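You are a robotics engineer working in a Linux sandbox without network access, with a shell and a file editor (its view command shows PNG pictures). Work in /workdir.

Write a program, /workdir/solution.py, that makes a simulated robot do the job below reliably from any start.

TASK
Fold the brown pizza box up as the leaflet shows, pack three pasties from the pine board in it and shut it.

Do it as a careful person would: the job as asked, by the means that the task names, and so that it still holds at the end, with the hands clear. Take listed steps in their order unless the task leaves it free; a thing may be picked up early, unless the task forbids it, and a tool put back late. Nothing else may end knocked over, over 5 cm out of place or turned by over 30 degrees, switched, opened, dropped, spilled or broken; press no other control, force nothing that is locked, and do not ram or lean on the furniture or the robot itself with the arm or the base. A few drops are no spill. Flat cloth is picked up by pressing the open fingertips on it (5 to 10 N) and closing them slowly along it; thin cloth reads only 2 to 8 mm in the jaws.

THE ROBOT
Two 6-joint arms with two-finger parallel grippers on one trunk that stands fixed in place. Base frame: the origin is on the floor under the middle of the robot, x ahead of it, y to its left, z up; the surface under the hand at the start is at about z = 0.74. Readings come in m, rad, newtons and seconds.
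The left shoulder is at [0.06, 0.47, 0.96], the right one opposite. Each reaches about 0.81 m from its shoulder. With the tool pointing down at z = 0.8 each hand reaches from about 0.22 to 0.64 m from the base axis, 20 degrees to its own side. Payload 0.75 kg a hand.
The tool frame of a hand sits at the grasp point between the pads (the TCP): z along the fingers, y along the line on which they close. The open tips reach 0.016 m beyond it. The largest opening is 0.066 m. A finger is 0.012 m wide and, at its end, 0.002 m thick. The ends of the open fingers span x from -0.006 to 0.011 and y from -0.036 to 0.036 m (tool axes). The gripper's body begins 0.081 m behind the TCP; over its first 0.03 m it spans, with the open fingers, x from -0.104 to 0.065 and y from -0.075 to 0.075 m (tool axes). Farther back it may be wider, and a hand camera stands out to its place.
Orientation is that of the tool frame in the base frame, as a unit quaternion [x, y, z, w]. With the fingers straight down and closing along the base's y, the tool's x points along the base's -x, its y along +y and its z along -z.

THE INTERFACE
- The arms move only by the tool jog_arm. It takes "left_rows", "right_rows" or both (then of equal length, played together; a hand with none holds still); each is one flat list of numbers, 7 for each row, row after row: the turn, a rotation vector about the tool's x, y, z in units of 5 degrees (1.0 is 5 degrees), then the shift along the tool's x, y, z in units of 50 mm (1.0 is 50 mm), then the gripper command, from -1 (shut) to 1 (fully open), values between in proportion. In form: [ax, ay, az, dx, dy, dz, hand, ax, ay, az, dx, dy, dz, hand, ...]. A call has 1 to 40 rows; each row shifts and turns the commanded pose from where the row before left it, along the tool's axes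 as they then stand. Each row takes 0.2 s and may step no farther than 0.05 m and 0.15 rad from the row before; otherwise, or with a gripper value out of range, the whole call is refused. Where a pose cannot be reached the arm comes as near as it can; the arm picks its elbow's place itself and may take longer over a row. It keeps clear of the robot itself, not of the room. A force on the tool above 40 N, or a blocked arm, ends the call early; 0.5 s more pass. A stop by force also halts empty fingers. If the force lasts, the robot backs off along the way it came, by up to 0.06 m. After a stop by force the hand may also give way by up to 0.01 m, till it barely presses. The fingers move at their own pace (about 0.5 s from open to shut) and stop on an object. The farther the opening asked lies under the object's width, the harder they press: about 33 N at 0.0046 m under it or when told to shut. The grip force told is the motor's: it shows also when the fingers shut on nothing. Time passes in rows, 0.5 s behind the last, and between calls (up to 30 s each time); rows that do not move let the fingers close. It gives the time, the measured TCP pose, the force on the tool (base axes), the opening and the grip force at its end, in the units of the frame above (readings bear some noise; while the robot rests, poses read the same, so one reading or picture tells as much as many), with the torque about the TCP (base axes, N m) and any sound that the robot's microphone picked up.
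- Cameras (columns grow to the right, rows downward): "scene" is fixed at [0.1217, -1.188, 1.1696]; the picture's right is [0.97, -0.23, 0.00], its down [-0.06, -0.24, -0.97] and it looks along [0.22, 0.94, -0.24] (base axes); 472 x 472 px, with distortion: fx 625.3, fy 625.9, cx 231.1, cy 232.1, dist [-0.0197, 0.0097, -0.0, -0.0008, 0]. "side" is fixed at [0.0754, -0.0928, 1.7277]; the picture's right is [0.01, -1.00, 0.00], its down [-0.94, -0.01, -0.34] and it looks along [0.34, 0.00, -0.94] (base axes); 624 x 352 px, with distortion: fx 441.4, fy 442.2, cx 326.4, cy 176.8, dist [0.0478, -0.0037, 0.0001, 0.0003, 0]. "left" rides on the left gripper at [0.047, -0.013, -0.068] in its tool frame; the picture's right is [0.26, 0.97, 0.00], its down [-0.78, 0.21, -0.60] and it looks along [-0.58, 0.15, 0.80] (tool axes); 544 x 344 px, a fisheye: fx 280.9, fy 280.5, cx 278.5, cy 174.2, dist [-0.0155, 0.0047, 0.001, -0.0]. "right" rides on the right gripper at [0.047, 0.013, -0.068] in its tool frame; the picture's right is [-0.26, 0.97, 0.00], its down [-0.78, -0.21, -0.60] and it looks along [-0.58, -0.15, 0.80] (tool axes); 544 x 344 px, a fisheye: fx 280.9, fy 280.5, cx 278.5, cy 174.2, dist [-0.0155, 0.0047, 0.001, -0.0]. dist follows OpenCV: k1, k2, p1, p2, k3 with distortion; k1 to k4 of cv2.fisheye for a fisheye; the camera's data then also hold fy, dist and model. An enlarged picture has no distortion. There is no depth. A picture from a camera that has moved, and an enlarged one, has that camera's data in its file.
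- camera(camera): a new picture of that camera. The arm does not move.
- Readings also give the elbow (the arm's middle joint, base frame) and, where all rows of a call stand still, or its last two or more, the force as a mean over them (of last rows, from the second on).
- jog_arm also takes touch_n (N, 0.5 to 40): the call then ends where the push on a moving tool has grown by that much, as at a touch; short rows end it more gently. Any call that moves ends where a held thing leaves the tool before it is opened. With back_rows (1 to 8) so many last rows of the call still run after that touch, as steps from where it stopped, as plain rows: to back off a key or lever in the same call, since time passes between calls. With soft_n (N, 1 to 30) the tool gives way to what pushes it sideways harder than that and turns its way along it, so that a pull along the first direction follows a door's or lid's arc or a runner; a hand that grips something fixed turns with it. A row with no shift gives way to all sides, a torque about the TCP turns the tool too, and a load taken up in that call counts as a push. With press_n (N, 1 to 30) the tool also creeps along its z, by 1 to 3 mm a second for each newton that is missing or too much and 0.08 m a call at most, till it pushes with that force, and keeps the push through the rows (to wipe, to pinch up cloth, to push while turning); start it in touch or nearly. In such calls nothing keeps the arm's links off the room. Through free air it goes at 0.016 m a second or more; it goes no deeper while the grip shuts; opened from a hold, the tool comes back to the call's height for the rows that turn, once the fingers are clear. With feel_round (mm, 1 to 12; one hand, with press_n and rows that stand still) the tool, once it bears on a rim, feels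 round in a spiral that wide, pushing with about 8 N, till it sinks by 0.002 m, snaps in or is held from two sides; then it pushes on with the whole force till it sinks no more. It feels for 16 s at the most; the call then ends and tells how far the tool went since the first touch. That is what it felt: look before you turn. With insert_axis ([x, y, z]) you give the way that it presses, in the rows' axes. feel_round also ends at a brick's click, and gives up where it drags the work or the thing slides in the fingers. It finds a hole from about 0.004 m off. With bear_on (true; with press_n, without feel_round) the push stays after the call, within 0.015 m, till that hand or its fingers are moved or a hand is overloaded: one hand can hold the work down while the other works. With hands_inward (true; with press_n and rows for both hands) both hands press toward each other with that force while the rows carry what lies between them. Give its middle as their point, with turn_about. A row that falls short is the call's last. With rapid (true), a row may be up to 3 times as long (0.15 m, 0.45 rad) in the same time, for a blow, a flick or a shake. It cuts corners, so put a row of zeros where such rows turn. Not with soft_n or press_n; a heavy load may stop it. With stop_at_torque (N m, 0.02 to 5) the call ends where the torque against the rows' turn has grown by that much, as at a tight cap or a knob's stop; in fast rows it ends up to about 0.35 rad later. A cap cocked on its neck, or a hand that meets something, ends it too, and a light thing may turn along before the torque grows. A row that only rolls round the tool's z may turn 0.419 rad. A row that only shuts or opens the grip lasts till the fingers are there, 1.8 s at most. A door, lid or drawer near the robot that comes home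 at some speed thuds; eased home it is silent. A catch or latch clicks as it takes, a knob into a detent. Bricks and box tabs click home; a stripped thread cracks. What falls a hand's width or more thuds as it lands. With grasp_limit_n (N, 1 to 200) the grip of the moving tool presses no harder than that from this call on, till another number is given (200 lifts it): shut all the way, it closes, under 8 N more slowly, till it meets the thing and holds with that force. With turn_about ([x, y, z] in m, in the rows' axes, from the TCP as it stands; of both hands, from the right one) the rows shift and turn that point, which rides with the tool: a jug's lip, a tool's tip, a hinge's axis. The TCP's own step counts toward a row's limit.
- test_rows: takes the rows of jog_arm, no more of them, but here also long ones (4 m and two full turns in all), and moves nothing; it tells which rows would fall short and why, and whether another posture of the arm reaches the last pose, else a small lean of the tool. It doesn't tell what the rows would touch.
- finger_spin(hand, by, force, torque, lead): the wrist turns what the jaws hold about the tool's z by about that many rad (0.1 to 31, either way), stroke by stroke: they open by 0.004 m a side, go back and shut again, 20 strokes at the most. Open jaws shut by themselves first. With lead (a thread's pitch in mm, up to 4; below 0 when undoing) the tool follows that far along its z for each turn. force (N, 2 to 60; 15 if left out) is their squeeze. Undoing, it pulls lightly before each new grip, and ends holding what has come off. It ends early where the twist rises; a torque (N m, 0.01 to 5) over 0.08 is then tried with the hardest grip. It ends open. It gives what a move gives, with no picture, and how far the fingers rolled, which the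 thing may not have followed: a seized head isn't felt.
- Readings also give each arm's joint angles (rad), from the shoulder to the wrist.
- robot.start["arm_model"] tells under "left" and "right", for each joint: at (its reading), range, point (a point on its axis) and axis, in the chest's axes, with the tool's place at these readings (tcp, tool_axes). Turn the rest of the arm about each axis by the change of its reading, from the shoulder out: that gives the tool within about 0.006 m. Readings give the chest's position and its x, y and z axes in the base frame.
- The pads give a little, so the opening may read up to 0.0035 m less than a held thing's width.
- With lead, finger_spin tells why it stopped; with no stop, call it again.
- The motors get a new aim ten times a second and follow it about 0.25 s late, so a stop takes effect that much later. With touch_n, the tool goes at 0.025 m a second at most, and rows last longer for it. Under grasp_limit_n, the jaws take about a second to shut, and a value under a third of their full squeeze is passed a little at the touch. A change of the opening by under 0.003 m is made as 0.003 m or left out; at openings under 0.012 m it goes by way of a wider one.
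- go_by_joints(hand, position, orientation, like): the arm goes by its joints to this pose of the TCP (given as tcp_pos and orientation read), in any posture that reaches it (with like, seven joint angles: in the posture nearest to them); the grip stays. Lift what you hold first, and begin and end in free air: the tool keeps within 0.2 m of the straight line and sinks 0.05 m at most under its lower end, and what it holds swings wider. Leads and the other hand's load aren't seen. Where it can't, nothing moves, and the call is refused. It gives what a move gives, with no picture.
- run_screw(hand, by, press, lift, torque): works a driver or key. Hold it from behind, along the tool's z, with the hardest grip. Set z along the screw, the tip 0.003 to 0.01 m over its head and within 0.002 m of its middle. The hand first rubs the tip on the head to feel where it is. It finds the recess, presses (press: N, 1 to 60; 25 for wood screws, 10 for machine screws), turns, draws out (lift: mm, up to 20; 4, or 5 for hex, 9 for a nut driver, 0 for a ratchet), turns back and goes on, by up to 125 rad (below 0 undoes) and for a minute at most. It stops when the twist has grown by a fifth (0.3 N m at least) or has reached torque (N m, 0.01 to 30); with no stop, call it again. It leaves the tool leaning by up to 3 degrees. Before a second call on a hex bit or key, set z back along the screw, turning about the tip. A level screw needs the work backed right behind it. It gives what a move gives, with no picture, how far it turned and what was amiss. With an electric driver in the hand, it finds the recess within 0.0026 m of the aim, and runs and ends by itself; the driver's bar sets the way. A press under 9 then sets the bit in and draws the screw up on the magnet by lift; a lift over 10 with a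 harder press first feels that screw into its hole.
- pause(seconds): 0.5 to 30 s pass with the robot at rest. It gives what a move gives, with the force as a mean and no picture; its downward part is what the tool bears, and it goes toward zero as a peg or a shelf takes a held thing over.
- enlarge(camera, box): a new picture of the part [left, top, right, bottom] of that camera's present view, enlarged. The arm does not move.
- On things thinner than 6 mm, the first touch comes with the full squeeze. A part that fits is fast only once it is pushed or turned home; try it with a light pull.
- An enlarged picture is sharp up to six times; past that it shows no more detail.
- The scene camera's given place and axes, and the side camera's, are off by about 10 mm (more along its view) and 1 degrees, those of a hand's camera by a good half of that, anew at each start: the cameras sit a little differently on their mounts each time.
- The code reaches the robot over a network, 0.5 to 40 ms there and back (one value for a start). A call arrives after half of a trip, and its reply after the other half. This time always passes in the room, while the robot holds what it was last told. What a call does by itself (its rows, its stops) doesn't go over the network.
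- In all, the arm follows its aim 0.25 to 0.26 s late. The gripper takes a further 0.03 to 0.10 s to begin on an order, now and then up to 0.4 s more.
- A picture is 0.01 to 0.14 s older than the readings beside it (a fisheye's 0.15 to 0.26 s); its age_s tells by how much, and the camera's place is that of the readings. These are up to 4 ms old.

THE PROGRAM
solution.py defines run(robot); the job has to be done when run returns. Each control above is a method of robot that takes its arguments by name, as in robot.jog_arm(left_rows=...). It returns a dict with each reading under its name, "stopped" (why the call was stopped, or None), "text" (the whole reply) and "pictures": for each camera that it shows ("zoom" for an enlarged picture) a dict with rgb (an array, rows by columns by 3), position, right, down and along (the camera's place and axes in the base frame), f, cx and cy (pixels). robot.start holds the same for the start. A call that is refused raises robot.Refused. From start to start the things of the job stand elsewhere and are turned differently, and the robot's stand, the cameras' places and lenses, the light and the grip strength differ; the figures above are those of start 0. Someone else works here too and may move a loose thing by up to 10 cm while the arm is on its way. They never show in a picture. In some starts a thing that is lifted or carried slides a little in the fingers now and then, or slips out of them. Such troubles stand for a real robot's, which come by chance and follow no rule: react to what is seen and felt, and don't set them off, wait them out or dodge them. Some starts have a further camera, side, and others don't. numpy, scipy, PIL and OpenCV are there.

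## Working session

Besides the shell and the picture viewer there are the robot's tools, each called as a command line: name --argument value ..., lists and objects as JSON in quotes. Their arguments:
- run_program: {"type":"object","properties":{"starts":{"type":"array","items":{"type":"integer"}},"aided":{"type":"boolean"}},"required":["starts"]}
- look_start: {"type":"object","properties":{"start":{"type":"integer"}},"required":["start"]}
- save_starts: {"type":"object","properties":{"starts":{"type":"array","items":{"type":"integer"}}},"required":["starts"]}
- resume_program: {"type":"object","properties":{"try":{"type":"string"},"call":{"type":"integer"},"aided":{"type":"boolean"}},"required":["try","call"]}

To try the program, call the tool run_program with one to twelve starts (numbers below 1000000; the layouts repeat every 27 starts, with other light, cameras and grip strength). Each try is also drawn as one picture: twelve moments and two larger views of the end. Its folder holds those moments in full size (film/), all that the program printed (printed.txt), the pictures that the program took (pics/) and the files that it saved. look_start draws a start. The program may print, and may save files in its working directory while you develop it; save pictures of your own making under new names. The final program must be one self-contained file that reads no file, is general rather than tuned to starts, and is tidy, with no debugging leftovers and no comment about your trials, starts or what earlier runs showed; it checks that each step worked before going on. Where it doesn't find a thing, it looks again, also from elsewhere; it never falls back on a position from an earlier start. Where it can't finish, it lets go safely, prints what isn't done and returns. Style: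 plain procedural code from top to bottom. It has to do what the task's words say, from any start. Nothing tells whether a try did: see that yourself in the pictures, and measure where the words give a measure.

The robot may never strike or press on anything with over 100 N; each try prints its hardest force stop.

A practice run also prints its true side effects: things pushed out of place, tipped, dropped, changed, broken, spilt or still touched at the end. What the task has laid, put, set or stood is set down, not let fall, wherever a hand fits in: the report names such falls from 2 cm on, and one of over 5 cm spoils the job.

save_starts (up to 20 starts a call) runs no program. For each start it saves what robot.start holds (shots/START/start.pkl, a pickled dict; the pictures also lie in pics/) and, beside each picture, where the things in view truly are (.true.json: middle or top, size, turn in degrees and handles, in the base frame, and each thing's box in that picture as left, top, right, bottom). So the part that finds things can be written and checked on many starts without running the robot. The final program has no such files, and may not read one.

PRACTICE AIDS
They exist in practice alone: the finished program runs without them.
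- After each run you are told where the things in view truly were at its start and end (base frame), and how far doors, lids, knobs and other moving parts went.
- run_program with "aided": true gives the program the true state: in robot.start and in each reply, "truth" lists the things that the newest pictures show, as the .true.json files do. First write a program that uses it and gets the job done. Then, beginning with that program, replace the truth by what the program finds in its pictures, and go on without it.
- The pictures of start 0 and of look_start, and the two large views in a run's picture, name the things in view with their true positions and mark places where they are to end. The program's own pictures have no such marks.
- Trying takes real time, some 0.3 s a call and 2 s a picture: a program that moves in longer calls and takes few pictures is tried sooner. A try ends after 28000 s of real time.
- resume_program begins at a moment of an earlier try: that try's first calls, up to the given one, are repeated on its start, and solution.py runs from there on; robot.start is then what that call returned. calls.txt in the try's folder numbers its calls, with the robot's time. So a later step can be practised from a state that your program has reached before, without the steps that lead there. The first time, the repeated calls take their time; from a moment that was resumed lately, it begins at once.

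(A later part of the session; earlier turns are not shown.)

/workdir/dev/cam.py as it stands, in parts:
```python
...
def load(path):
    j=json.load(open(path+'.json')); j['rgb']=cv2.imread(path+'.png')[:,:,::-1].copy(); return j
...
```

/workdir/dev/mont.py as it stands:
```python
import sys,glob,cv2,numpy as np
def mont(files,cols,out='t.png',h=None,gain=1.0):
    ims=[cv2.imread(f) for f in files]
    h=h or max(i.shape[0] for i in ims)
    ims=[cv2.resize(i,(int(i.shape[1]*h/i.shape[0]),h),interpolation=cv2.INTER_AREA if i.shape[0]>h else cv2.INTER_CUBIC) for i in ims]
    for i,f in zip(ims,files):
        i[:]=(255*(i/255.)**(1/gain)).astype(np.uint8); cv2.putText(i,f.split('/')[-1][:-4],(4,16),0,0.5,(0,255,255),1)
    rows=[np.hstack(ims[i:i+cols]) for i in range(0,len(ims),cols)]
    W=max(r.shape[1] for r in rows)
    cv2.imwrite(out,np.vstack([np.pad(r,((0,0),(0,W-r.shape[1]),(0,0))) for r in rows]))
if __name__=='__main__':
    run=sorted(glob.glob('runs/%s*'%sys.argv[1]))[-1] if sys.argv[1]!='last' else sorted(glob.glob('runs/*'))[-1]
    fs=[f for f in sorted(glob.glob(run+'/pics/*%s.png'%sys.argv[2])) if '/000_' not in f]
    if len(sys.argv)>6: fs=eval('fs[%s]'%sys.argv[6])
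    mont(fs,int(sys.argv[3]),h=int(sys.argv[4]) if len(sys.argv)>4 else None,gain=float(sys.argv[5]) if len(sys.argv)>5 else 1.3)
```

```bash
cd /workdir; mkdir -p src; cat > src/a_base.py <<'E'
"""Folds the pizza box as the leaflet shows, packs three pasties in it and shuts it.

Lengths are in mm and angles in degrees unless a name says otherwise. The box frame has its origin on the table
under the middle of the box's bottom, u across the box (away from the robot), v toward the lid and z up.
"""
import cv2
import numpy as np
from scipy import ndimage
from scipy.spatial.transform import Rotation

HANDS = ('left', 'right')
SIDE = {'left': 1, 'right': -1}
TABLE = 740.0
OPEN = 66.0
DOWN = np.diag([-1.0, 1.0, -1.0])

NOW = {}      # the robot and its latest readings
ARM = {}      # each arm's model
AIM = {}      # what each hand was last told
EST = {}      # estimate of the arms' errors and of the box, with its covariance


class Trouble(Exception):
    """A step did not go as it should."""


def turn(axis, angle):
    x, y, z = axis
    k = np.array([[0, -z, y], [z, 0, -x], [-y, x, 0]], float)
    a = np.radians(angle)
    return np.eye(3) + np.sin(a) * k + (1 - np.cos(a)) * k @ k


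def rx(angle):
    return turn((1, 0, 0), angle)


def ry(angle):
    return turn((0, 1, 0), angle)


def rz(angle):
    return turn((0, 0, 1), angle)


def to_rotvec(matrix):
    return Rotation.from_matrix(matrix).as_rotvec()


def from_rotvec(vector):
    return Rotation.from_rotvec(vector).as_matrix()


def squared_up(matrix):
    u, _, vt = np.linalg.svd(np.array(matrix, float))
    return u @ vt


def cosd(angle):
    return np.cos(np.radians(angle))


def sind(angle):
    return np.sin(np.radians(angle))


# ---------------------------------------------------------------- the blank

def mirrored(points):
    return [(-u, v) for u, v in points]


def symmetric(points):
    return points + mirrored(points)[::-1]


def blank():
    """Panels of the flat blank: name -> (parent, point on the crease, axis of the crease, outline)."""
    panels = {
        'bottom': (None, None, None, symmetric([(91.5, -96.5), (91.5, 96.5)])),
        'front': ('bottom', (0, -96.5), (-1, 0), symmetric([(92, -144.5), (92, -96.5)])),
        'rim': ('front', (0, -144.5), (-1, 0), symmetric([(87.5, -151.4), (87.5, -144.5)])),
        'inner': ('rim', (0, -151.4), (-1, 0), symmetric(
            [(33, -196.5), (35, -199.5), (66, -199.5), (68, -196.5), (85.5, -196.5), (87.5, -151.4)])),
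        'back': ('bottom', (0, 96.5), (1, 0), symmetric([(90, 96.5), (90, 144.8)])),
        'lid': ('back', (0, 144.8), (1, 0), symmetric([(87, 144.8), (87, 328)])),
        'flap': ('lid', (0, 328), (1, 0), symmetric([(81, 328), (71, 368)])),
    }
    wall = [(91.5, -93.2), (139.5, -93.2), (139.5, 93.2), (91.5, 93.2)]
    front_ear = [(94.5, -93.2), (94.5, -153.5), (128, -153.5), (138, -133.5), (138, -93.2)]
    back_ear = [(94.5, 93.2), (94.5, 149), (128, 149), (138, 129), (138, 93.2)]
    wing = [(87, 152.5), (95, 154), (102, 158.5), (110, 165.5), (117, 175), (123, 185), (127.5, 196),
            (127.5, 305), (87, 320)]
    for s, name, side in ((-1, 'near', mirrored), (1, 'far', list)):
        panels[name] = ('bottom', (s * 91.5, 0), (0, -s), side(wall))
        panels[name + ' front ear'] = (name, (0, -93.2), (-1, 0), side(front_ear))
        panels[name + ' back ear'] = (name, (0, 93.2), (1, 0), side(back_ear))
        panels[name + ' wing'] = ('lid', (s * 87, 0), (0, -s), side(wing))
    return panels


def along_outlines(step, offset):
    """Points on all panels' outlines, with their directions and their panels' numbers."""
    points, directions, owners = [], [], []
    for i, panel in enumerate(PANELS.values()):
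        corners = np.array(panel[3], float)
        for a, b in zip(corners, np.roll(corners, -1, 0)):
            length = np.linalg.norm(b - a)
            n = max(1, round(length / step))
            for t in (np.arange(n) + offset) / n:
                points.append([*(a + t * (b - a)), 0])
                directions.append([*((b - a) / length), 0])
                owners.append(i)
    return np.array(points), np.array(directions), np.array(owners)


PANELS = blank()
NAMES = list(PANELS)
CARD = 3.0
EDGE_POINTS, EDGE_DIRECTIONS, EDGE_OWNERS = along_outlines(5, 0.5)
RING_POINTS, _, RING_OWNERS = along_outlines(8, 0)

# Where things stand in the estimate: for each arm its joints' offsets (rad), its foot's shift and its camera's
# shift and turn (rad); the box's place and yaw; the creases' angles; what is left over in a single picture.
SLOT = {'left': 0, 'right': 15, 'x': 30, 'y': 31, 'yaw': 32, **{n: 32 + i for i, n in enumerate(NAMES) if i}}
SPARE = 32 + len(NAMES)


def known(name):
    return EST['x'][SLOT[name]]


def expect(name, value=None, spread=0.0):
    """Says what one of the box's figures should now be, and how unsure that is."""
    i = SLOT[name]
    if value is None:
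        EST['P'][i, i] += spread ** 2
    else:
        EST['x'][i] = value
        EST['P'][i, :] = EST['P'][:, i] = 0
        EST['P'][i, i] = spread ** 2 + 1e-4


def box_frame(x=None):
    x = EST['x'] if x is None else x
    return rz(x[SLOT['yaw']]), np.array([x[SLOT['x']], x[SLOT['y']], TABLE])


def panel_frames(x):
    """For each panel the turn and shift that take the flat blank's points to the base frame."""
    frames = {'bottom': box_frame(x)}
    for name in NAMES[1:]:
        parent, point, axis, _ = PANELS[name]
        fold, pivot = turn((*axis, 0), x[SLOT[name]]), np.array([*point, CARD / 2])
        r, t = frames[parent]
        frames[name] = (r @ fold, r @ (pivot - fold @ pivot) + t)
    return frames


def placed(frames, points, owners):
    r = np.array([f[0] for f in frames.values()])[owners]
    t = np.array([f[1] for f in frames.values()])[owners]
    return np.einsum('nij,nj->ni', r, points) + t


E
cat > src/b_arms.py <<'E'
# ---------------------------------------------------------------- the arms

JOINTS = [0, 1, 3, 4, 5, 6]
STIFFNESS = np.array([50, 265, 227, 20, 50, 10.0])       # N m / rad


def forward(hand, q):
    """The tool's place and turn at these joint angles, the Jacobian and the joints' places."""
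    arm = ARM[hand]
    r, t, axes, points = np.eye(3), np.zeros(3), [], []
    for axis, point, angle in zip(arm['axes'], arm['points'], q - arm['at']):
        axes.append(r @ axis)
        points.append(r @ point + t)
        step = turn(axis, np.degrees(angle))
        r, t = r @ step, t + r @ (point - step @ point)
    p, axes, points = r @ arm['p'] + t, np.array(axes), np.array(points)
    return p, r @ arm['R'], np.vstack([np.cross(axes, p - points).T, axes.T]), points


def inverse(hand, p, r, q):
    """Joint angles near q for this pose, and whether they reach it."""
    scale = np.repeat([1e-3, 1], 3)
    for _ in range(60):
        p0, r0, jacobian, _ = forward(hand, q)
        error = np.r_[p - p0, to_rotvec(r @ r0.T)] * scale
        if np.abs(error).max() < 1e-6:
            break
        j = jacobian * scale[:, None]
        step = np.linalg.solve(j.T @ j + 1e-6 * np.eye(6), j.T @ error)
        q = q + step * min(1, 0.3 / np.abs(step).max())
    low, high = ARM[hand]['range'].T
    return q, np.abs(error).max() < 1e-4 and (q > low).all() and (q < high).all()


def read_pose(hand):
    reading = NOW['reading']
    return 1000 * np.array(reading[hand + '_tcp_pos']), Rotation.from_quat(reading[hand + '_orientation']).as_matrix()


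def read_joints(hand):
    return inverse(hand, *read_pose(hand), np.array(NOW['reading'][hand + '_joint angles'])[JOINTS])[0]


def opening(hand):
    return 1000 * NOW['reading'][hand + '_width']


def true_pose(hand, q, x=None):
    """Where the tool is when the motors read q."""
    errors = (EST['x'] if x is None else x)[SLOT[hand]:]
    p, r, jacobian, _ = forward(hand, q + errors[:6])
    return p + errors[6:9], r, jacobian


def joints_for(hand, p, r, near):
    """What the motors must read for the tool to be at this pose, and whether they can."""
    errors = EST['x'][SLOT[hand]:]
    q, reached = inverse(hand, p - errors[6:9], r, near + errors[:6])
    return q - errors[:6], reached


def lead(hand, q, heading, force):
    """How far the soft joints' command has to lead against friction, weight and the force to be exerted."""
    _, _, jacobian, points = forward(hand, q)
    arm = np.hypot(*(points[4] - points[1])[:2]) / 1000 - 0.45
    forearm = np.hypot(*(points[4] - points[2])[:2]) / 1000 - 0.25
    friction = np.array([1.8, 13 + 26 * arm, 6.5 + 10 * forearm, 2.5, 2.5, 2.5])
    weight = np.array([0, -19 - 50 * arm, -7 - 40 * forearm, 0, 0, 0])
    return (heading * friction + weight + jacobian[:3].T @ force / STIFFNESS) / 1000


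def begin(robot):
    NOW.update(robot=robot, reading=robot.start)
    arm_spread = np.r_[np.radians([0.8, 0.5, 0.8, 2.5, 2.5, 2.5]), [3] * 3, [6] * 3, np.radians([0.5] * 3)]
    spread = np.r_[arm_spread, arm_spread, np.full(SPARE + 6 - 30, 0.01)]
    EST.update(x=np.zeros(SPARE + 6), P=np.diag(spread ** 2))
    chest = 1000 * np.array(robot.start['chest position'])
    for hand in HANDS:
        model = robot.start['arm_model'][hand]
        axes = np.array(model['axis'])[JOINTS]
        ARM[hand] = dict(at=np.array(model['at'])[JOINTS], range=np.array(model['range'])[JOINTS],
                         axes=axes / np.linalg.norm(axes, axis=1)[:, None],
                         points=1000 * np.array(model['point'])[JOINTS] + chest,
                         p=1000 * np.array(model['tcp']) + chest, R=squared_up(np.array(model['tool_axes']).T))
        p, q, still = read_pose(hand)[0], read_joints(hand), np.zeros(6)
        bias = inverse(hand, p, DOWN, q)[0] - q - lead(hand, q, still, np.zeros(3))
        AIM[hand] = dict(q=q, w=OPEN, F=np.zeros(3), heading=still, bias=bias, sent=(p, DOWN))


def aimed(hand):
    """The waypoint that a hand was last sent to."""
    p, r, _ = true_pose(hand, AIM[hand]['q'])
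    return dict(p=p, R=r, w=AIM[hand]['w'], F=AIM[hand]['F'])


def plan(paths, speed, spin):
    """Each hand's aims, row by row, through its waypoints; the hands pass their waypoints together."""
    aims = {hand: [AIM[hand]] for hand in paths}
    start = {hand: aimed(hand) for hand in paths}
    for i in range(max(map(len, paths.values()))):
        end = {hand: {**start[hand], 'rows': 1, **path[min(i, len(path) - 1)]} for hand, path in paths.items()}
        swing = {hand: to_rotvec(start[hand]['R'].T @ end[hand]['R']) for hand in paths}
        n = int(np.ceil(max(max(np.linalg.norm(end[h]['p'] - start[h]['p']) / speed, end[h]['rows'],
                                np.degrees(np.linalg.norm(swing[h])) / spin) for h in paths) - 1e-6))
        for t in np.arange(1, n + 1) / n:
            for hand in paths:
                a, b, last = start[hand], end[hand], aims[hand][-1]
                p, w, force = [a[k] + t * (np.asarray(b[k]) - a[k]) for k in 'pwF']
                q, reached = joints_for(hand, p, a['R'] @ from_rotvec(t * swing[hand]), last['q'])
                if not reached:
                    raise Trouble(f'the {hand} hand cannot reach {np.round(p)}')
                heading = np.clip(last['heading'] + (q - last['q']) / 0.001, -1, 1)
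                sent = forward(hand, q + lead(hand, q, heading, force) + last['bias'])[:2]
                aims[hand].append(dict(last, q=q, w=w, F=force, heading=heading, sent=sent))
        start = end
    return aims


def as_rows(aims):
    """Rows for jog_arm, each with the aim that it leaves; too long a step is split."""
    rows = {hand: [] for hand in aims}
    for i in range(1, len(next(iter(aims.values())))):
        steps = {h: (a[i]['sent'][0] - a[i - 1]['sent'][0], to_rotvec(a[i - 1]['sent'][1].T @ a[i]['sent'][1]))
                 for h, a in aims.items()}
        n = int(max(max(np.linalg.norm(shift) / 49, np.linalg.norm(swing) / 0.148) for shift, swing in steps.values())) + 1
        for hand, (shift, swing) in steps.items():
            (p, r), aim = aims[hand][i - 1]['sent'], aims[hand][i]
            for _ in range(n):
                row = [*np.degrees(swing / n) / 5, *r.T @ shift / n / 50, np.clip(2 * aim['w'] / OPEN - 1, -1, 1)]
                p, r = p + shift / n, r @ from_rotvec(swing / n)
                rows[hand].append(([float(v) for v in row], dict(aim, sent=(p, r))))
    return rows


def move(speed=30, spin=7, wait=0, trim=False, **args):
    """Moves the hands through their waypoints (left=[...], right=[...]) at speed mm and spin degrees a row.

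    wait adds rows at rest; trim, for free air only, learns what is left of the arms' lag.
    """
    paths = {hand: args.pop(hand) for hand in HANDS if hand in args}
    rows = as_rows(plan(paths, speed, spin))
    for hand_rows in rows.values():
        row, aim = hand_rows[-1]
        hand_rows += [([0.0] * 6 + row[6:], aim)] * wait
    for first in range(0, len(next(iter(rows.values()))), 40):
        parts = {hand: hand_rows[first:first + 40] for hand, hand_rows in rows.items()}
        reply = NOW['robot'].jog_arm(**{h + '_rows': [v for row, _ in part for v in row] for h, part in parts.items()}, **args)
        NOW['reading'] = reply
        for hand, part in parts.items():
            AIM[hand] = part[-1][1]
            if reply['stopped']:
                AIM[hand] = dict(AIM[hand], q=read_joints(hand), F=np.zeros(3), sent=read_pose(hand))
        if reply['stopped']:
            raise Trouble(reply['stopped'])
    for hand in paths if trim else ():
        AIM[hand] = dict(AIM[hand], bias=AIM[hand]['bias'] + AIM[hand]['q'] - read_joints(hand))


def tip_offset(width, finger):
    return np.array([2.5, finger * width / 2, 16])


def at(point, r, width, finger=0, force=(0, 0, 0), rows=1, frame=None):
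    """A waypoint: fingertip -1 or 1 (0: their middle) at a point of the box frame, pushing with a force."""
    axes, origin = frame or box_frame()
    return dict(p=origin + axes @ (point - r @ tip_offset(width, finger)), R=axes @ r, w=width,
                F=axes @ np.array(force, float), rows=rows)


def tip(hand, finger=0):
    """Where a fingertip is, in the box frame."""
    p, r, _ = true_pose(hand, read_joints(hand))
    axes, origin = box_frame()
    return axes.T @ (p + r @ tip_offset(opening(hand), finger) - origin)


def across(hand, tilt=0, lean=20):
    """The tool's turn with the jaws across the box, leaning toward +u by tilt and toward its own arm by lean."""
    return ry(tilt) @ rx(-SIDE[hand] * lean) @ rz(-SIDE[hand] * 90) @ DOWN


def lengthwise(hand, tilt=0, lean=20):
    """The same with the jaws along the box."""
    return ry(tilt) @ rx(-SIDE[hand] * lean) @ DOWN


ROOM = (np.eye(3), np.array([0, 0, TABLE]))


E
cat > src/c_sight.py <<'E'
# ---------------------------------------------------------------- seeing

# Outline of a fingertip in the hand's picture (tool x, distance from the pad, tool z), for the finger on the
# camera's side and for the other one.
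FINGERTIPS = np.array([[[-11.6, 2.3, -9], [-2.7, 0, 16.4], [7.7, 0, 16.4], [12.4, 12.1, -9]],
                       [[-11.1, 2.2, -9], [-2.7, 0, 15.6], [7.7, 0, 15.6], [12.3, 11.9, -9]]])


def snapshot(hand):
    """A picture of a hand's camera, with the joints' readings and the camera's nominal mount."""
    picture = dict(NOW['robot'].camera(camera=hand)['pictures'][hand])
    p, r = read_pose(hand)
    axes = squared_up(np.array([picture['right'], picture['down'], picture['along']]).T)
    place = 1000 * np.array(picture['position'])
    if 'mount' not in ARM[hand]:
        ARM[hand]['mount'] = (r.T @ axes, r.T @ (place - p))
    mount_axes, mount_place = ARM[hand]['mount']
    r = axes @ mount_axes.T
    picture.update(hand=hand, q=inverse(hand, place - r @ mount_place, r, read_joints(hand))[0], width=opening(hand))
    image = cv2.GaussianBlur(picture['rgb'].astype(np.float32), (0, 0), 0.7) + 4
    red, green, blue = np.moveaxis(image, -1, 0)
    warm, yellow = np.log(red / green), np.log(green / blue)
    picture['table'] = ramp(-warm, 0.08, 0.18) * ramp(yellow, -0.12, -0.04) * ramp(green, 22, 34)
    picture['card'] = ramp(warm, 0.03, 0.09) * ramp(yellow, 0.06, 0.14) * ramp(red, 40, 60)
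    picture['warmth'] = red - 0.93 * green
    picture['grey'] = image.mean(2)
    return picture


def ramp(value, low, high):
    return np.clip((value - low) / (high - low), 0, 1)


def sample(image, pixels):
    return ndimage.map_coordinates(image, [pixels[..., 1], pixels[..., 0]], order=1)


def mount(hand, x):
    axes, place = ARM[hand]['mount']
    errors = x[SLOT[hand]:]
    return from_rotvec(errors[12:15]) @ axes, place + errors[9:12]


def viewpoint(picture, x):
    """The camera's axes and place, and how its shift and turn depend on the estimate."""
    hand = picture['hand']
    p, r, jacobian = true_pose(hand, picture['q'], x)
    axes, place = mount(hand, x)
    slope, i = np.zeros((6, len(x))), SLOT[hand]
    slope[:, i:i + 6] = jacobian
    slope[:3, i:i + 6] += np.cross(jacobian[3:].T, r @ place).T
    slope[:3, i + 6:i + 9], slope[:3, i + 9:i + 12], slope[3:, i + 12:i + 15] = np.eye(3), r, r
    slope[:, SPARE:] = np.eye(6)
    return (from_rotvec(x[SPARE + 3:]) @ r @ axes, p + r @ place + x[SPARE:SPARE + 3]), slope


def project(picture, view, points):
    local = (points - view[1]) @ view[0]
    radius = np.hypot(local[..., 0], local[..., 1])
    angle = np.arctan2(radius, local[..., 2])
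    bent = angle * np.polyval([*picture['dist'][3::-1], 1], np.minimum(angle, 1.5) ** 2)
    return local[..., :2] * (bent / np.maximum(radius, 1e-6))[..., None] * [picture['f'], picture['fy']] \
        + [picture['cx'], picture['cy']]


def normals_of(picture, view, points, directions):
    """Unit normals of edges in the picture."""
    d = project(picture, view, points + 0.1 * directions) - project(picture, view, points)
    return np.c_[d[:, 1], -d[:, 0]] / np.maximum(np.linalg.norm(d, axis=1), 1e-9)[:, None]


def pull(picture, view, points, normals):
    """How many pixels each point moves along its normal for a mm along x, y and z."""
    pixels = project(picture, view, points)
    return np.stack([((project(picture, view, points + 0.1 * e) - pixels) * normals).sum(1) * 10 for e in np.eye(3)], 1)


def peak(values):
    """Place of each row's largest value, to a fraction of a step."""
    i, j = np.arange(len(values)), np.clip(np.argmax(values, 1), 1, values.shape[1] - 2)
    before, here, after = values[i, j - 1], values[i, j], values[i, j + 1]
    return j + np.clip(0.5 * (before - after) / np.minimum(before - 2 * here + after, -1e-3), -1, 1), here


def improve(x, errors, slope, scale):
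    """One robust step of the estimate toward zero errors; gives the new estimate and its covariance."""
    weights = 1 / (1 + (errors / scale) ** 2) / (2 * scale) ** 2
    gain = np.eye(len(x)) + EST['P'] @ slope.T @ (slope * weights[:, None])
    covariance = np.linalg.solve(gain, EST['P'])
    return EST['x'] + covariance @ slope.T @ (weights * (slope @ (x - EST['x']) - errors)), (covariance + covariance.T) / 2


def fit_mount(picture):
    """Finds where the camera sits on its hand from the fingertips in its picture."""
    hand = picture['hand']
    points, directions, middles = [], [], []
    for outline, side in zip(FINGERTIPS, (-SIDE[hand], SIDE[hand])):
        corners = (outline + [0, picture['width'] / 2, 0]) * [1, side, 1]
        for a, b in zip(corners, corners[1:]):
            for t in np.linspace(0.12, 0.88, 8):
                points.append(a + t * (b - a))
                directions.append((b - a) / np.linalg.norm(b - a))
                middles.append(corners.mean(0))
    points, x, i = np.array(points), EST['x'].copy(), SLOT[hand] + 9
    view = mount(hand, x)
    normals = normals_of(picture, view, points, np.array(directions))
    outward = project(picture, view, points) - project(picture, view, np.array(middles))
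    normals *= np.sign((outward * normals).sum(1))[:, None]
    shifts = np.mgrid[-18:19, -18:19, -18:19].reshape(3, -1).T
    pixels, light = project(picture, view, points[::2] - shifts[:, None]), np.log(picture['grey'] + 16)
    contrast = sample(light, pixels + 2.5 * normals[::2]) - sample(light, pixels - 2.5 * normals[::2])
    score = np.minimum(contrast, 0.5).mean(1)
    if score.max() < 0.3:
        return False
    x[i:i + 3] += shifts[np.argmax(score)]
    for reach in (5, 4, 3, 2, 2):
        view = mount(hand, x)
        steps = np.arange(-reach - 0.5, reach + 0.6, 0.5)
        line = sample(picture['grey'], project(picture, view, points)[:, None] + steps[:, None] * normals[:, None])
        where, rise = peak(line[:, 2:] - line[:, :-2])
        g, slope = pull(picture, view, points, normals), np.zeros((len(points), len(x)))
        slope[:, i:i + 6] = -np.c_[g, np.cross(points - view[1], g)]
        x, covariance = improve(x, (reach - where / 2)[rise > 6], slope[rise > 6], reach / 4)
    EST.update(x=x, P=covariance)
    return True


def shadow(picture, view, frames):
    """The pixels that the box should cover."""
    mask = np.zeros(picture['grey'].shape, np.uint8)
    for z in (0, CARD):
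        pixels = project(picture, view, placed(frames, RING_POINTS + [0, 0, z], RING_OWNERS))
        for i in range(len(NAMES)):
            cv2.fillPoly(mask, [np.round(pixels[RING_OWNERS == i] * 8).astype(np.int32)], 1, shift=3)
    return cv2.morphologyEx(mask, cv2.MORPH_CLOSE, np.ones((3, 3), np.uint8)).astype(np.float32)


def silhouette(picture, view, frames):
    """Points of the blank that should stand against the table, with their panels, pixels and outward normals."""
    mask = shadow(picture, view, frames)
    faces = [EDGE_POINTS + [0, 0, z] for z in (0, CARD)]
    low, high = [placed(frames, face, EDGE_OWNERS) for face in faces]
    normals = normals_of(picture, view, high, placed(frames, faces[1] + EDGE_DIRECTIONS, EDGE_OWNERS) - high)
    a, b = project(picture, view, low), project(picture, view, high)
    half = np.abs(((a - b) * normals).sum(1))[:, None] / 2
    covered = [np.max([sample(mask, (a + b) / 2 + s * normals * (half + d)) for d in (2, 4)], 0) for s in (1, -1)]
    normals *= np.where(covered[0] < covered[1], 1, -1)[:, None]
    upper = (((b - a) * normals).sum(1) > 0)[:, None]
    pixels = np.where(upper, b, a)
    keep = (np.min(covered, 0) < 0.1) & (pixels > 5).all(1) & (pixels < np.array(mask.shape[::-1]) - 6).all(1)
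    return np.where(upper, faces[1], faces[0])[keep], EDGE_OWNERS[keep], pixels[keep], normals[keep]


def card_edges(picture, pixels, normals, reach):
    """How far along each normal the card gives way to the table, and whether it does."""
    steps = np.arange(-reach - 4, reach + 5)
    lines = pixels[:, None] + steps[:, None] * normals[:, None]
    card, table, warmth = [sample(picture[k], lines) for k in ('card', 'table', 'warmth')]
    inside = card[:, 1:-7] + np.maximum(card[:, :-8], card[:, 2:-6])
    plausible = np.minimum(inside, table[:, 6:-2] + table[:, 7:-1]) > 1.2
    drop = warmth[:, 3:-5] - warmth[:, 5:-3]
    where, strength = peak(plausible * drop * np.exp(-0.5 * (steps[4:-4] / reach) ** 2))
    return where - reach, strength > 2.5


def box_slope(picture, x, frames, points, owners, normals):
    """How the edges' pixels move with the estimate."""
    view, camera = viewpoint(picture, x)
    g = pull(picture, view, points, normals)
    slope = -np.c_[g, np.cross(points - view[1], g)] @ camera
    slope[:, SLOT['x']], slope[:, SLOT['y']] = g[:, 0], g[:, 1]
    slope[:, SLOT['yaw']] = np.radians(np.cross(points - frames['bottom'][1], g)[:, 2])
    for i, name in enumerate(NAMES):
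        rows = owners == i
        while name != 'bottom':
            parent, point, axis, _ = PANELS[name]
            r, t = frames[parent]
            arms = points[rows] - r @ [*point, CARD / 2] - t
            slope[rows, SLOT[name]] = np.radians(np.cross(arms, g[rows]) @ r @ [*axis, 0])
            name = parent
    return slope


def fit_box(picture, x, reaches):
    """Fits the estimate to the card's outline; gives it, its covariance and how many edges agree and disagree."""
    for reach in reaches:
        view, frames = viewpoint(picture, x)[0], panel_frames(x)
        flat, owners, pixels, normals = silhouette(picture, view, frames)
        offsets, found = card_edges(picture, pixels, normals, reach)
        goals = (pixels + offsets[:, None] * normals)[found]
        for _ in range(3):
            frames = panel_frames(x)
            points = placed(frames, flat[found], owners[found])
            errors = ((project(picture, viewpoint(picture, x)[0], points) - goals) * normals[found]).sum(1)
            slope = box_slope(picture, x, frames, points, owners[found], normals[found])
            x, covariance = improve(x, errors, slope, max(0.7, reach / 5))
    wrong = (sample(picture['table'], pixels - 4 * normals) > 0.7) | (sample(picture['card'], pixels + 4 * normals) > 0.7)
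    return x, covariance, int((np.abs(errors) < 1.5).sum()), int(wrong.sum())


def guesses(picture, flat_panels, around, yaws):
    """The likeliest place of the box within around mm of where it was thought to be, from a view onto the table."""
    x, cell = EST['x'].copy(), 4
    half = int((around + 420) / cell)
    grid = np.mgrid[-half:half + 1, -half:half + 1].T * cell + x[[SLOT['x'], SLOT['y']]]
    pixels = project(picture, viewpoint(picture, x)[0], np.dstack([grid, np.full(grid.shape[:2], TABLE + CARD)]))
    seen = sample(picture['card'] - picture['table'], pixels).astype(np.float32)
    best = []
    for yaw in yaws:
        inside, size = np.zeros((2, 211, 211), np.uint8), 105
        for i, name in enumerate(NAMES):
            corners = np.array(PANELS[name][3]) @ rz(yaw)[:2, :2].T / cell + size
            cv2.fillPoly(inside[int(name in flat_panels)], [np.round(corners * 8).astype(np.int32)], 1, shift=3)
        rim = cv2.dilate(inside[1], np.ones((11, 11), np.uint8)) > cv2.dilate(inside[0], np.ones((15, 15), np.uint8))
        pattern = np.where(inside[1] > 0, 0.5, -1.0 * rim).astype(np.float32)
        _, score, _, (i, j) = cv2.minMaxLoc(cv2.matchTemplate(seen, pattern, cv2.TM_CCORR))
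        best.append((score, *grid[j + size, i + size], yaw))
    x[SLOT['x']:SLOT['x'] + 3] = max(best)[1:]
    return x


def look(hand, search=None, picture=None):
    """Updates the estimate from a new picture of one hand's camera; tells whether the box was recognised."""
    picture = picture or snapshot(hand)
    if not ARM[hand].get('mounted'):
        ARM[hand]['mounted'] = fit_mount(picture)
    i, before = SLOT[hand], dict(EST)
    EST.update(x=EST['x'].copy(), P=EST['P'].copy())
    EST['P'][i:i + 9, i:i + 9] += np.diag(np.r_[np.radians([0.03, 0.03, 0.03, 0.1, 0.1, 0.1]), [0.3] * 3] ** 2)
    EST['x'][SPARE:], EST['P'][SPARE:], EST['P'][:, SPARE:] = 0, 0, 0
    EST['P'][SPARE:, SPARE:] = np.diag(np.r_[[0.5] * 3, np.radians([0.12] * 3)] ** 2)
    if search:
        around, yaws = search
        x = guesses(picture, [n for n in NAMES if n == 'bottom' or abs(known(n)) < 20], around, yaws)
        for name, spread in (('x', 30), ('y', 30), ('yaw', 8)):
            expect(name, x[SLOT[name]], spread)
    x, covariance, agree, disagree = fit_box(picture, EST['x'], (40, 30, 20, 12, 8, 5, 3, 3))
    NOW['seen'] = (picture, agree, disagree)
    recognised = agree >= 40 and disagree < 0.5 * agree
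    EST.update(dict(x=x, P=covariance) if recognised else before)
    return recognised


E
cat > dev/h.py <<'E'
# development harness: loads the parts of the program, counts calls, keeps checkpoints and prints the truth
import glob, pickle, copy, os, time, traceback
for _f in sorted(glob.glob('/workdir/src/[a-y]_*.py')): exec(compile(open(_f).read(),_f,'exec'))
np.set_printoptions(linewidth=200,suppress=True,precision=1)
TN={'left side':'near','right side':'far','front wall':'front','wall top':'rim','inner wall':'inner','back wall':'back','lid':'lid','lid flap':'flap',
    'left front ear':'near front ear','right front ear':'far front ear','left back ear':'near back ear','right back ear':'far back ear','left wing':'near wing','right wing':'far wing','left lid wing':'near wing','right lid wing':'far wing'}
DEV={'n':0,'truth':{},'marks':{},'pics':[],'log':[]}
class Proxy:
    def __init__(s,r): s.r=r; s.start=r.start; s.Refused=r.Refused
    def __getattr__(s,k):
        def f(**kw):
            r=getattr(s.r,k)(**kw); DEV['n']+=1; note(r)
            if k=='camera' and kw['camera'] in HANDS: DEV['pics'].append(dict(n=DEV['n'],hand=kw['camera'],pic=r['pictures'][kw['camera']],reading=slim(NOW['reading']),EST=copy.deepcopy(EST),truth=copy.deepcopy(DEV['truth'])))
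            if k=='jog_arm':
                extra=[l for l in r['text'].split('\n') if not l.startswith(('left_','right_','chest','time_s','left joints allow','right joints allow','stops so far'))]
                if extra: print('  !!',DEV['n'],' | '.join(extra)[:200])
                DEV['log'].append(dict(n=DEV['n'],r=slim(r),truth=copy.deepcopy(DEV['truth'])))
            return r
        return f
def slim(r): return {k:v for k,v in r.items() if k not in ('pictures','truth','text')}
def note(r):
    T=DEV['truth']; P=[]
    for t in r.get('truth') or []:
        n=t['name']
        if n=='brown pizza box': T['box']=t
        elif n.startswith('brown pizza box ') and 'now' in t: T[TN.get(n[16:],n[16:])]=t['now']
        elif n=='pasty': P.append(t)
        elif not n.startswith('brown'): T[n]=t
    if P: T['pasties']=P
def mark(name):
    DEV['marks'][name]=copy.deepcopy(dict(n=DEV['n'],ARM=ARM,AIM=AIM,EST=EST,NOW={k:(slim(v) if k=='reading' else v) for k,v in NOW.items() if k not in('robot','seen')},truth=DEV['truth']))
    print(f"[{name}: call {DEV['n']}, {NOW['reading']['time_s']:.0f} s]")
def save():
    pickle.dump(DEV['marks'],open('marks.pkl','wb')); pickle.dump(dict(pics=DEV['pics'],log=DEV['log'],ARM=ARM),open('log.pkl','wb'))
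def init(robot,run=None,name=None):
    R=Proxy(robot); note(robot.start)
    if run is None: return begin(R)
    M=pickle.load(open(glob.glob(f'/workdir/runs/{run}*/marks.pkl')[0],'rb')); m=M[name]; DEV['marks']={k:v for k,v in M.items() if v['n']<=m['n']}
    ARM.update(m['ARM']); AIM.update(m['AIM']); EST.update(m['EST']); NOW.update(m['NOW'],robot=R); DEV['n']=m['n']; DEV['truth']=dict(m['truth'],**DEV['truth'])
def pic(c='side'): return NOW['robot'].camera(camera=c)['pictures'][c]
def tb():
    t=DEV['truth'].get('box'); return '?' if not t else f"box {t['centre'][0]*1e3:.0f},{t['centre'][1]*1e3:.0f},{t['yaw']:.0f}"+(f" tilt{t['tilt']} z{t['centre'][2]*1e3-741:.0f}" if t['tilt'] else '')
def eb(): return f"est {known('x'):.1f},{known('y'):.1f},{known('yaw'):.1f}"
def sh(tag,hand=None,finger=0,*parts):
    o=f"{DEV['n']} {tag}"
    if hand: o+=f" {tip(hand,finger).round(1).tolist()} F{np.array(NOW['reading'][hand+'_force']).round().astype(int).tolist()} w{opening(hand):.0f}"
    print(o,*[f"{DEV['truth'].get(p,'?')}" for p in parts],tb())
def angles(): print('   true',' '.join(f"{''.join(w[0] for w in n.split()) if ' ' in n else n}={DEV['truth'].get(n,'?')}" for n in NAMES[1:] if DEV['truth'].get(n)),tb(),eb())
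def guarded(f):
    def run(robot):
        try: f(robot)
        except Exception: print(traceback.format_exc()[-700:]); mark('error')
        save()
    return run
E
cat > dev/t1.py <<'E'
exec(open('/workdir/dev/h.py').read())
import json
class Fake:
    Refused=Exception
    def __init__(s,st): s.start=st
    def camera(s,camera): return {'pictures':s.start['pictures']}
TP=np.load('dev/true_poses.npy')
for s in range(40):
    st=pickle.load(open(f'shots/{s}/start.pkl','rb')); begin(Fake(st)); t=time.time()
    expect('x',400); expect('y',0); ok=look('left',search=(200,range(-60,61,4)))
    print(s,ok,NOW['seen'][1:],np.r_[known('x'),known('y'),known('yaw')]-TP[s%27]*[1e3,1e3,57.3],np.sqrt(np.diag(EST['P'])[30:33]),round(time.time()-t,1),end=' | ' if s%2==0 else '\n')
E
python3 dev/t1.py; python3 - <<'E'
import json
names=set()
for c in ('left','side','scene'):
    for t in json.load(open(f'/workdir/shots/8/pics/000_{c}.true.json'))['things']: names.add(t['name'])
print(sorted(names))
E
```

```text
0 True (185, 0) [0.8 0.6 2. ] [8.1 6.  2.5] 0.5 | 1 True (163, 0) [-2.1 -4.7 -4.7] [7.5 5.6 2.5] 0.4
2 True (204, 0) [8.7 1.7 0.6] [7.6 6.4 2.5] 0.4 | 3 True (204, 0) [ 6.  -7.6 -2.3] [8.2 7.9 2.4] 0.4
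4 False (27, 44) [-22.9 -22.1 -19.2] [0. 0. 0.] 0.5 | 5 True (162, 47) [ 9.2 13.4  1.9] [7.4 8.4 2.4] 0.4
6 False (2, 1) [  1.1 -26.3  18.3] [0. 0. 0.] 0.4 | 7 True (209, 0) [ 8.1 -6.8 -3.1] [7.5 6.8 2.5] 0.4
8 True (235, 0) [12.   4.4  0.6] [7.  7.9 2.5] 0.4 | 9 True (176, 0) [ 3.5  0.2 -2. ] [7.4 8.1 2.5] 0.4
10 True (199, 0) [-0.1 -5.1 -1.8] [7.8 6.5 2.5] 0.4 | 11 True (188, 2) [10.3  3.2 -0.4] [7.5 8.  2.4] 0.4
12 True (237, 5) [ 3.4 -8.1 -0.5] [7.3 7.5 2.5] 0.4 | 13 True (193, 0) [ 2.4  3.6 -2. ] [7.5 7.5 2.5] 0.4
14 True (174, 0) [-8.5 -7.5  1.3] [8.2 5.5 2.5] 0.4 | 15 True (244, 2) [ 7.5 -0.6  0.1] [7.7 7.7 2.5] 0.4
16 True (117, 0) [4.9 5.2 2.1] [8.  7.8 2.5] 0.4 | 17 True (276, 2) [ 0.5 -6.5 -1.3] [7.2 7.2 2.5] 0.4
18 True (191, 0) [ 3.8 -6.3  2. ] [8.  6.1 2.5] 0.4 | 19 True (206, 0) [10.1 -4.  -1.9] [7.3 7.2 2.5] 0.4
20 True (177, 0) [ 3.1 -4.8  1.6] [7.4 6.2 2.5] 0.5 | 21 True (132, 1) [ 7.2 10.   3.7] [7.5 8.6 2.4] 0.4
22 True (175, 18) [ 1.  -7.4 -5.2] [7.3 7.3 2.5] 0.5 | 23 True (137, 26) [-7.9 -9.8 -2.2] [7.9 5.3 2.5] 0.5
24 True (248, 0) [ 9.9  0.4 -1.2] [7.3 8.8 2.4] 0.5 | 25 False (19, 2) [-36.  -16.  -23.3] [0. 0. 0.] 0.5
26 True (165, 0) [6.8 2.9 1.5] [7.6 5.9 2.5] 0.4 | 27 True (221, 0) [-1.6  1.   2.3] [7.4 6.4 2.5] 0.4
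28 True (177, 0) [-3.5 -7.5 -4.4] [7.6 5.8 2.5] 0.5 | 29 True (201, 0) [8.1 2.5 0.5] [7.5 5.8 2.5] 0.4
30 True (234, 0) [ 3.8 -7.6 -2.4] [8.1 7.8 2.4] 0.4 | 31 True (169, 47) [-1.8 -2.2 -3.4] [8.  7.8 2.5] 0.4
32 True (185, 42) [ 7.8 15.6  2.1] [7.3 8.5 2.4] 0.4 | 33 True (204, 0) [12.9  1.2  1.4] [7.3 6.6 2.5] 0.4
34 True (138, 0) [ 6.3 -3.3 -3.3] [7.3 6.6 2.5] 0.4 | 35 True (237, 0) [11.1  4.4  0.6] [7.  7.8 2.5] 0.4
36 True (173, 0) [ 0.8 -0.1 -2.1] [7.5 8.  2.5] 0.4 | 37 True (183, 0) [-0.8 -4.2 -1.8] [8.  6.6 2.5] 0.4
38 True (140, 2) [11.9  4.8 -0.6] [7.9 9.4 2.5] 0.4 | 39 True (62, 19) [-2.3 -5.7 -1. ] [9.6 6.9 2.5] 0.4
['brown pizza box', 'brown pizza box back wall', 'brown pizza box front wall', 'brown pizza box inner wall', 'brown pizza box inside', 'brown pizza box left back ear', 'brown pizza box left front ear', 'brown pizza box left lid wing', 'brown pizza box left side', 'brown pizza box right front ear', 'brown pizza box right side', 'brown pizza box wall top', 'pasty', 'pine board']
```

```bash
cd /workdir; cat > dev/t2.py <<'E'
exec(open('/workdir/dev/h.py').read())
class Fake:
    Refused=Exception
    def __init__(s,st): s.start=st
    def camera(s,camera): return {'pictures':s.start['pictures']}
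rows=[]
for s in (4,6,25,39,16,5):
    st=pickle.load(open(f'shots/{s}/start.pkl','rb')); begin(Fake(st)); p=snapshot('left')
    rows.append(cv2.resize(np.hstack([p['rgb'][...,::-1],(np.dstack([0*p['card'],p['table'],p['card']])*255).astype(np.uint8)]),None,fx=.7,fy=.7))
cv2.imwrite('t.png',np.vstack([np.hstack(rows[i:i+2]) for i in (0,2,4)]))
E
python3 dev/t2.py
```

```text
(no output)
```

View /workdir/t.png

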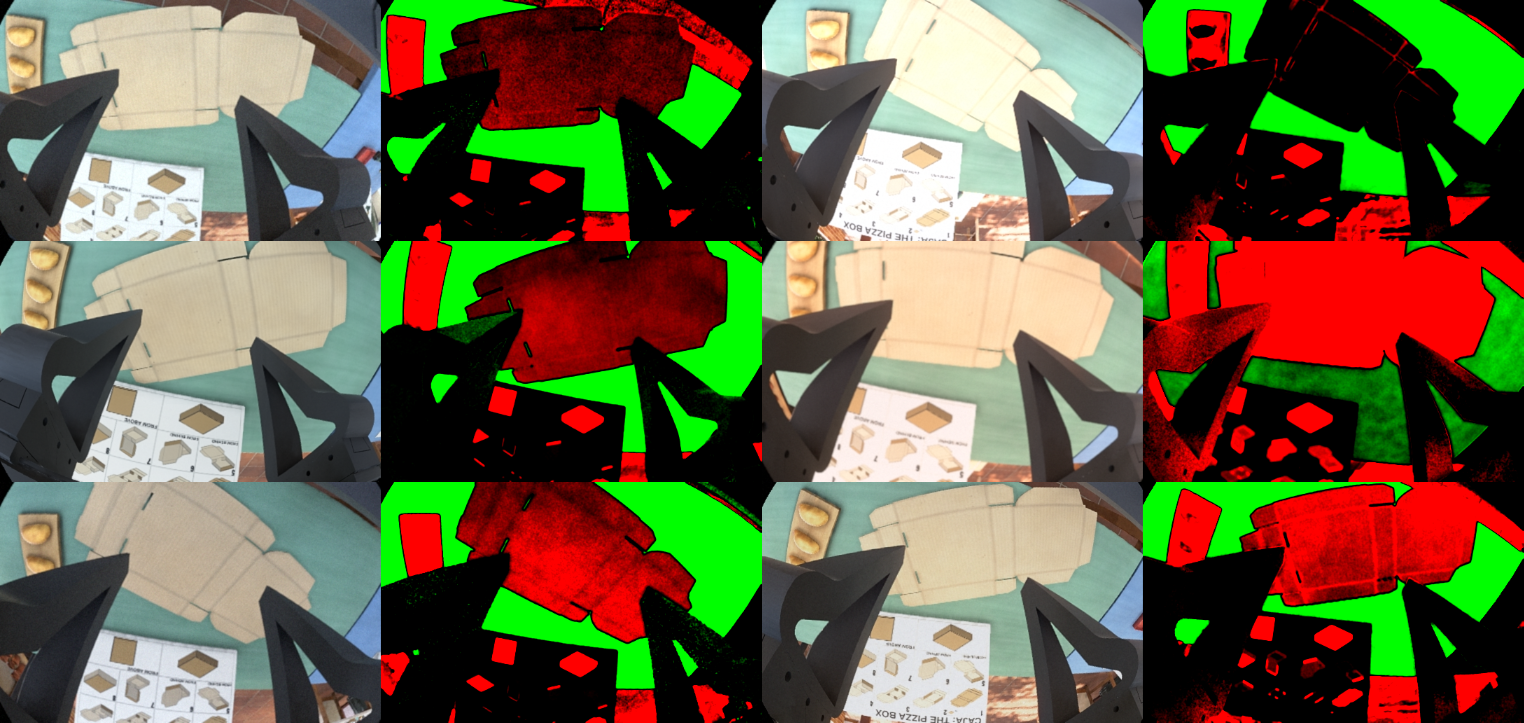

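```bash
cd /workdir; cat > dev/t2.py <<'E'
exec(open('/workdir/dev/h.py').read())
np.set_printoptions(precision=2)
class Fake:
    Refused=Exception
    def __init__(s,st): s.start=st
    def camera(s,camera): return {'pictures':s.start['pictures']}
TP=np.load('dev/true_poses.npy'); O=[]
for s in range(40):
    st=pickle.load(open(f'shots/{s}/start.pkl','rb')); begin(Fake(st)); p=snapshot('left')
    for k,v in zip(('x','y','yaw'),TP[s%27]*[1e3,1e3,57.3]): expect(k,v)
    m=shadow(p,viewpoint(p,EST['x'])[0],panel_frames(EST['x'])); im=cv2.GaussianBlur(p['rgb'].astype(np.float32),(0,0),0.7)+4
    F=np.dstack([np.log(im[...,0]/im[...,1]),np.log(im[...,1]/im[...,2]),np.log(im[...,1])])
    t=F[(F[...,0]<-0.08)&(F[...,1]>-0.08)&(F[...,2]>4.2)]; T=np.median(t,0)
    c=cv2.erode(m,np.ones((31,31)))>0; c[130:]=False; c&=F[...,2]>T[2]-0.1
    f=np.r_[F[210:260,20:60].reshape(-1,3),F[285:310,485:500].reshape(-1,3)]
    O.append(np.r_[T,np.percentile(t-T,97,axis=0)[0],np.percentile(F[c]-T,50,axis=0),np.percentile(f-T,50,axis=0),np.percentile(f-T,97,axis=0)])
O=np.array(O); print('table w,y,g | 97% | card rel | finger rel | finger 97%')
for q in (0,10,50,90,100): print(np.percentile(O,q,axis=0))
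print(O[[4,6,25,39]])
E
python3 dev/t2.py; python3 dev/mont.py 024 right 3 300 1.0; ls runs/02[34]*/pics
```

```text
table w,y,g | 97% | card rel | finger rel | finger 97%
[-0.31  0.04  4.94  0.03  0.23  0.05  0.11  0.01 -0.19 -1.36  0.26 -0.06 -1.17]
[-0.29  0.06  4.97  0.07  0.33  0.07  0.12  0.09 -0.15 -1.33  0.28 -0.04 -1.05]
[-0.24  0.1   5.11  0.11  0.36  0.08  0.15  0.26 -0.06 -1.18  0.38  0.    0.12]
[-0.19  0.15  5.25  0.17  0.38  0.09  0.18  0.3  -0.03 -0.3   0.68  0.24  0.22]
[-0.13  0.17  5.42  0.18  0.39  0.1   0.24  0.33 -0.02  0.13  0.83  0.33  0.42]
[[-0.29  0.06  5.21  0.17  0.34  0.08  0.15  0.16 -0.03 -0.9   0.37  0.    0.14]
 [-0.23  0.07  5.42  0.1   0.23  0.05  0.14  0.3  -0.06 -1.34  0.62  0.14  0.04]
 [-0.31  0.07  5.12  0.18  0.36  0.08  0.15  0.23 -0.17 -1.1   0.28 -0.05 -0.99]
 [-0.13  0.16  5.28  0.03  0.27  0.05  0.14  0.24 -0.05 -0.82  0.5   0.24  0.11]]
runs/023_start8/pics:
058_side.json
058_side.png
068_right.json
068_right.png

runs/024_start8/pics:
103_side.json
103_side.png
121_right.json
121_right.png
```

View /workdir/t.png

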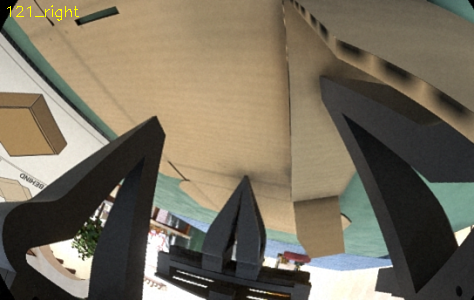

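```bash
cd /workdir; python3 - <<'E'
s=open('src/c_sight.py').read()
a=s.index("    warm, yellow = np.log"); b=s.index("    picture['grey']")
s=s[:a]+'''    colour = np.dstack([np.log(red / green), np.log(green / blue), np.log(green)])
    if 'table' not in ARM[hand]:
        ARM[hand]['table'] = np.median(colour[(colour[..., 0] < -0.08) & (colour[..., 1] > -0.04) & (green > 70)], 0)
    warm, yellow, light = np.moveaxis(colour - ARM[hand]['table'], -1, 0)
    picture['table'] = ramp(-warm, -0.14, -0.08) * ramp(yellow, -0.16, -0.1) * ramp(light, -1.1, -0.9)
    picture['card'] = ramp(warm, 0.13, 0.19) * ramp(yellow, -0.05, 0.01) * ramp(light, -1.05, -0.85)
    picture['warmth'] = red - np.exp(ARM[hand]['table'][0]) * green
'''+s[b:]
open('src/c_sight.py','w').write(s)
E
python3 dev/t1.py | awk '{print}' | sed 's/\[[^]]*\] 0\.[0-9]//g' ; cat dev/tops.py | head -30
```

```text
0 True (187, 0) [2.3 1.  2. ]  | 1 True (195, 2) [ 2.9 -5.3 -4.7] 
2 True (205, 0) [8.8 1.7 0.6]  | 3 True (201, 0) [ 6.2 -8.3 -2.4] 
4 True (180, 34) [-0.8 -7.9 -3.3]  | 5 True (222, 5) [11.5 13.2  2. ] 
6 True (213, 0) [9.1 4.2 1.6]  | 7 True (215, 0) [ 8.5 -6.9 -3.1] 
8 True (236, 2) [12.5  4.5  0.6]  | 9 True (179, 0) [ 3.4 -0.7 -2.1] 
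10 True (200, 0) [ 0.7 -5.1 -1.8]  | 11 True (193, 1) [10.7  3.  -0.3] 
12 True (239, 9) [ 5.  -8.3 -0.5]  | 13 True (193, 0) [ 3.4  2.1 -1.9] 
14 True (178, 0) [-7.5 -7.4  1.3]  | 15 True (245, 1) [ 7.8 -0.3  0.1] 
16 True (214, 1) [7.2 4.5 2.1]  | 17 True (276, 3) [ 0.6 -6.3 -1.3] 
18 True (192, 0) [ 4.1 -6.   2. ]  | 19 True (207, 1) [ 9.8 -4.5 -2. ] 
20 True (201, 1) [ 2.7 -4.8  1.6]  | 21 True (245, 5) [10.9 11.1  3.6] 
22 True (177, 16) [ 0.8 -7.6 -5.2]  | 23 True (139, 12) [-7.  -9.7 -2.2] 
24 True (251, 0) [10.7  1.1 -1.1]  | 25 True (215, 0) [ 3.5 -1.   5.5] 
26 True (168, 1) [8.9 2.  1.5]  | 27 True (225, 0) [-1.2  1.   2.3] 
28 True (199, 2) [ 1.7 -6.9 -4.4]  | 29 True (202, 0) [8.2 2.8 0.5] 
30 True (235, 2) [ 4.  -7.1 -2.4]  | 31 True (169, 34) [-0.6 -1.1 -3.3] 
32 True (228, 14) [ 8.4 14.7  1.6]  | 33 True (207, 0) [13.3  1.4  1.4] 
34 True (197, 0) [ 7.2 -4.5 -3.3]  | 35 True (238, 2) [11.4  4.7  0.6] 
36 True (178, 0) [ 3.1 -0.3 -2.1]  | 37 True (184, 0) [-1.6 -3.6 -1.8] 
38 True (179, 1) [10.6  3.4 -0.6]  | 39 True (185, 11) [ 5.6 -8.2 -0.8] 
import sys; sys.path.insert(0,'dev')
from cam import *
ims=[]
for s in range(27):
    st=pickle.load(open(f'shots/{s}/start.pkl','rb'))
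    im=top(st['pictures']['side'],(0,0),0,(0.05,0.9),(-0.6,0.6),0.0026,0.74)
    for x in np.arange(0.1,0.9,0.1): 
        r=int((0.9-x)/0.0026); im[r,::4]=255
    for y in np.arange(-0.5,0.6,0.1): 
        r=int((0.6-y)/0.0026); im[::4,r]=255
    cv2.putText(im,str(s),(5,25),0,0.8,(255,255,0),2)
    ims.append(im)
ims.append(ims[0]*0)
for k,sl in enumerate((ims[:16],ims[16:])):
    cv2.imwrite(f'tops{k}.png',np.vstack([np.hstack(sl[i:i+4]) for i in range(0,len(sl),4)])[:,:,::-1])
for s in range(27,40):
    st=pickle.load(open(f'shots/{s}/start.pkl','rb'))
    names=set()
    for c in st['pictures']:
        for t in json.load(open(f'shots/{s}/pics/000_{c}.true.json'))['things']:
            if t['name'] in('brown pizza box','pine board') or 'pizza' not in t['name'] and t['name']!='pasty': names.add((t['name'],tuple(t.get('centre',())),t.get('yaw')))
    print(s,list(st['pictures']),names,st['pictures']['scene']['position'],st['pictures']['scene']['rgb'].shape,st['pictures']['left']['f'])
```

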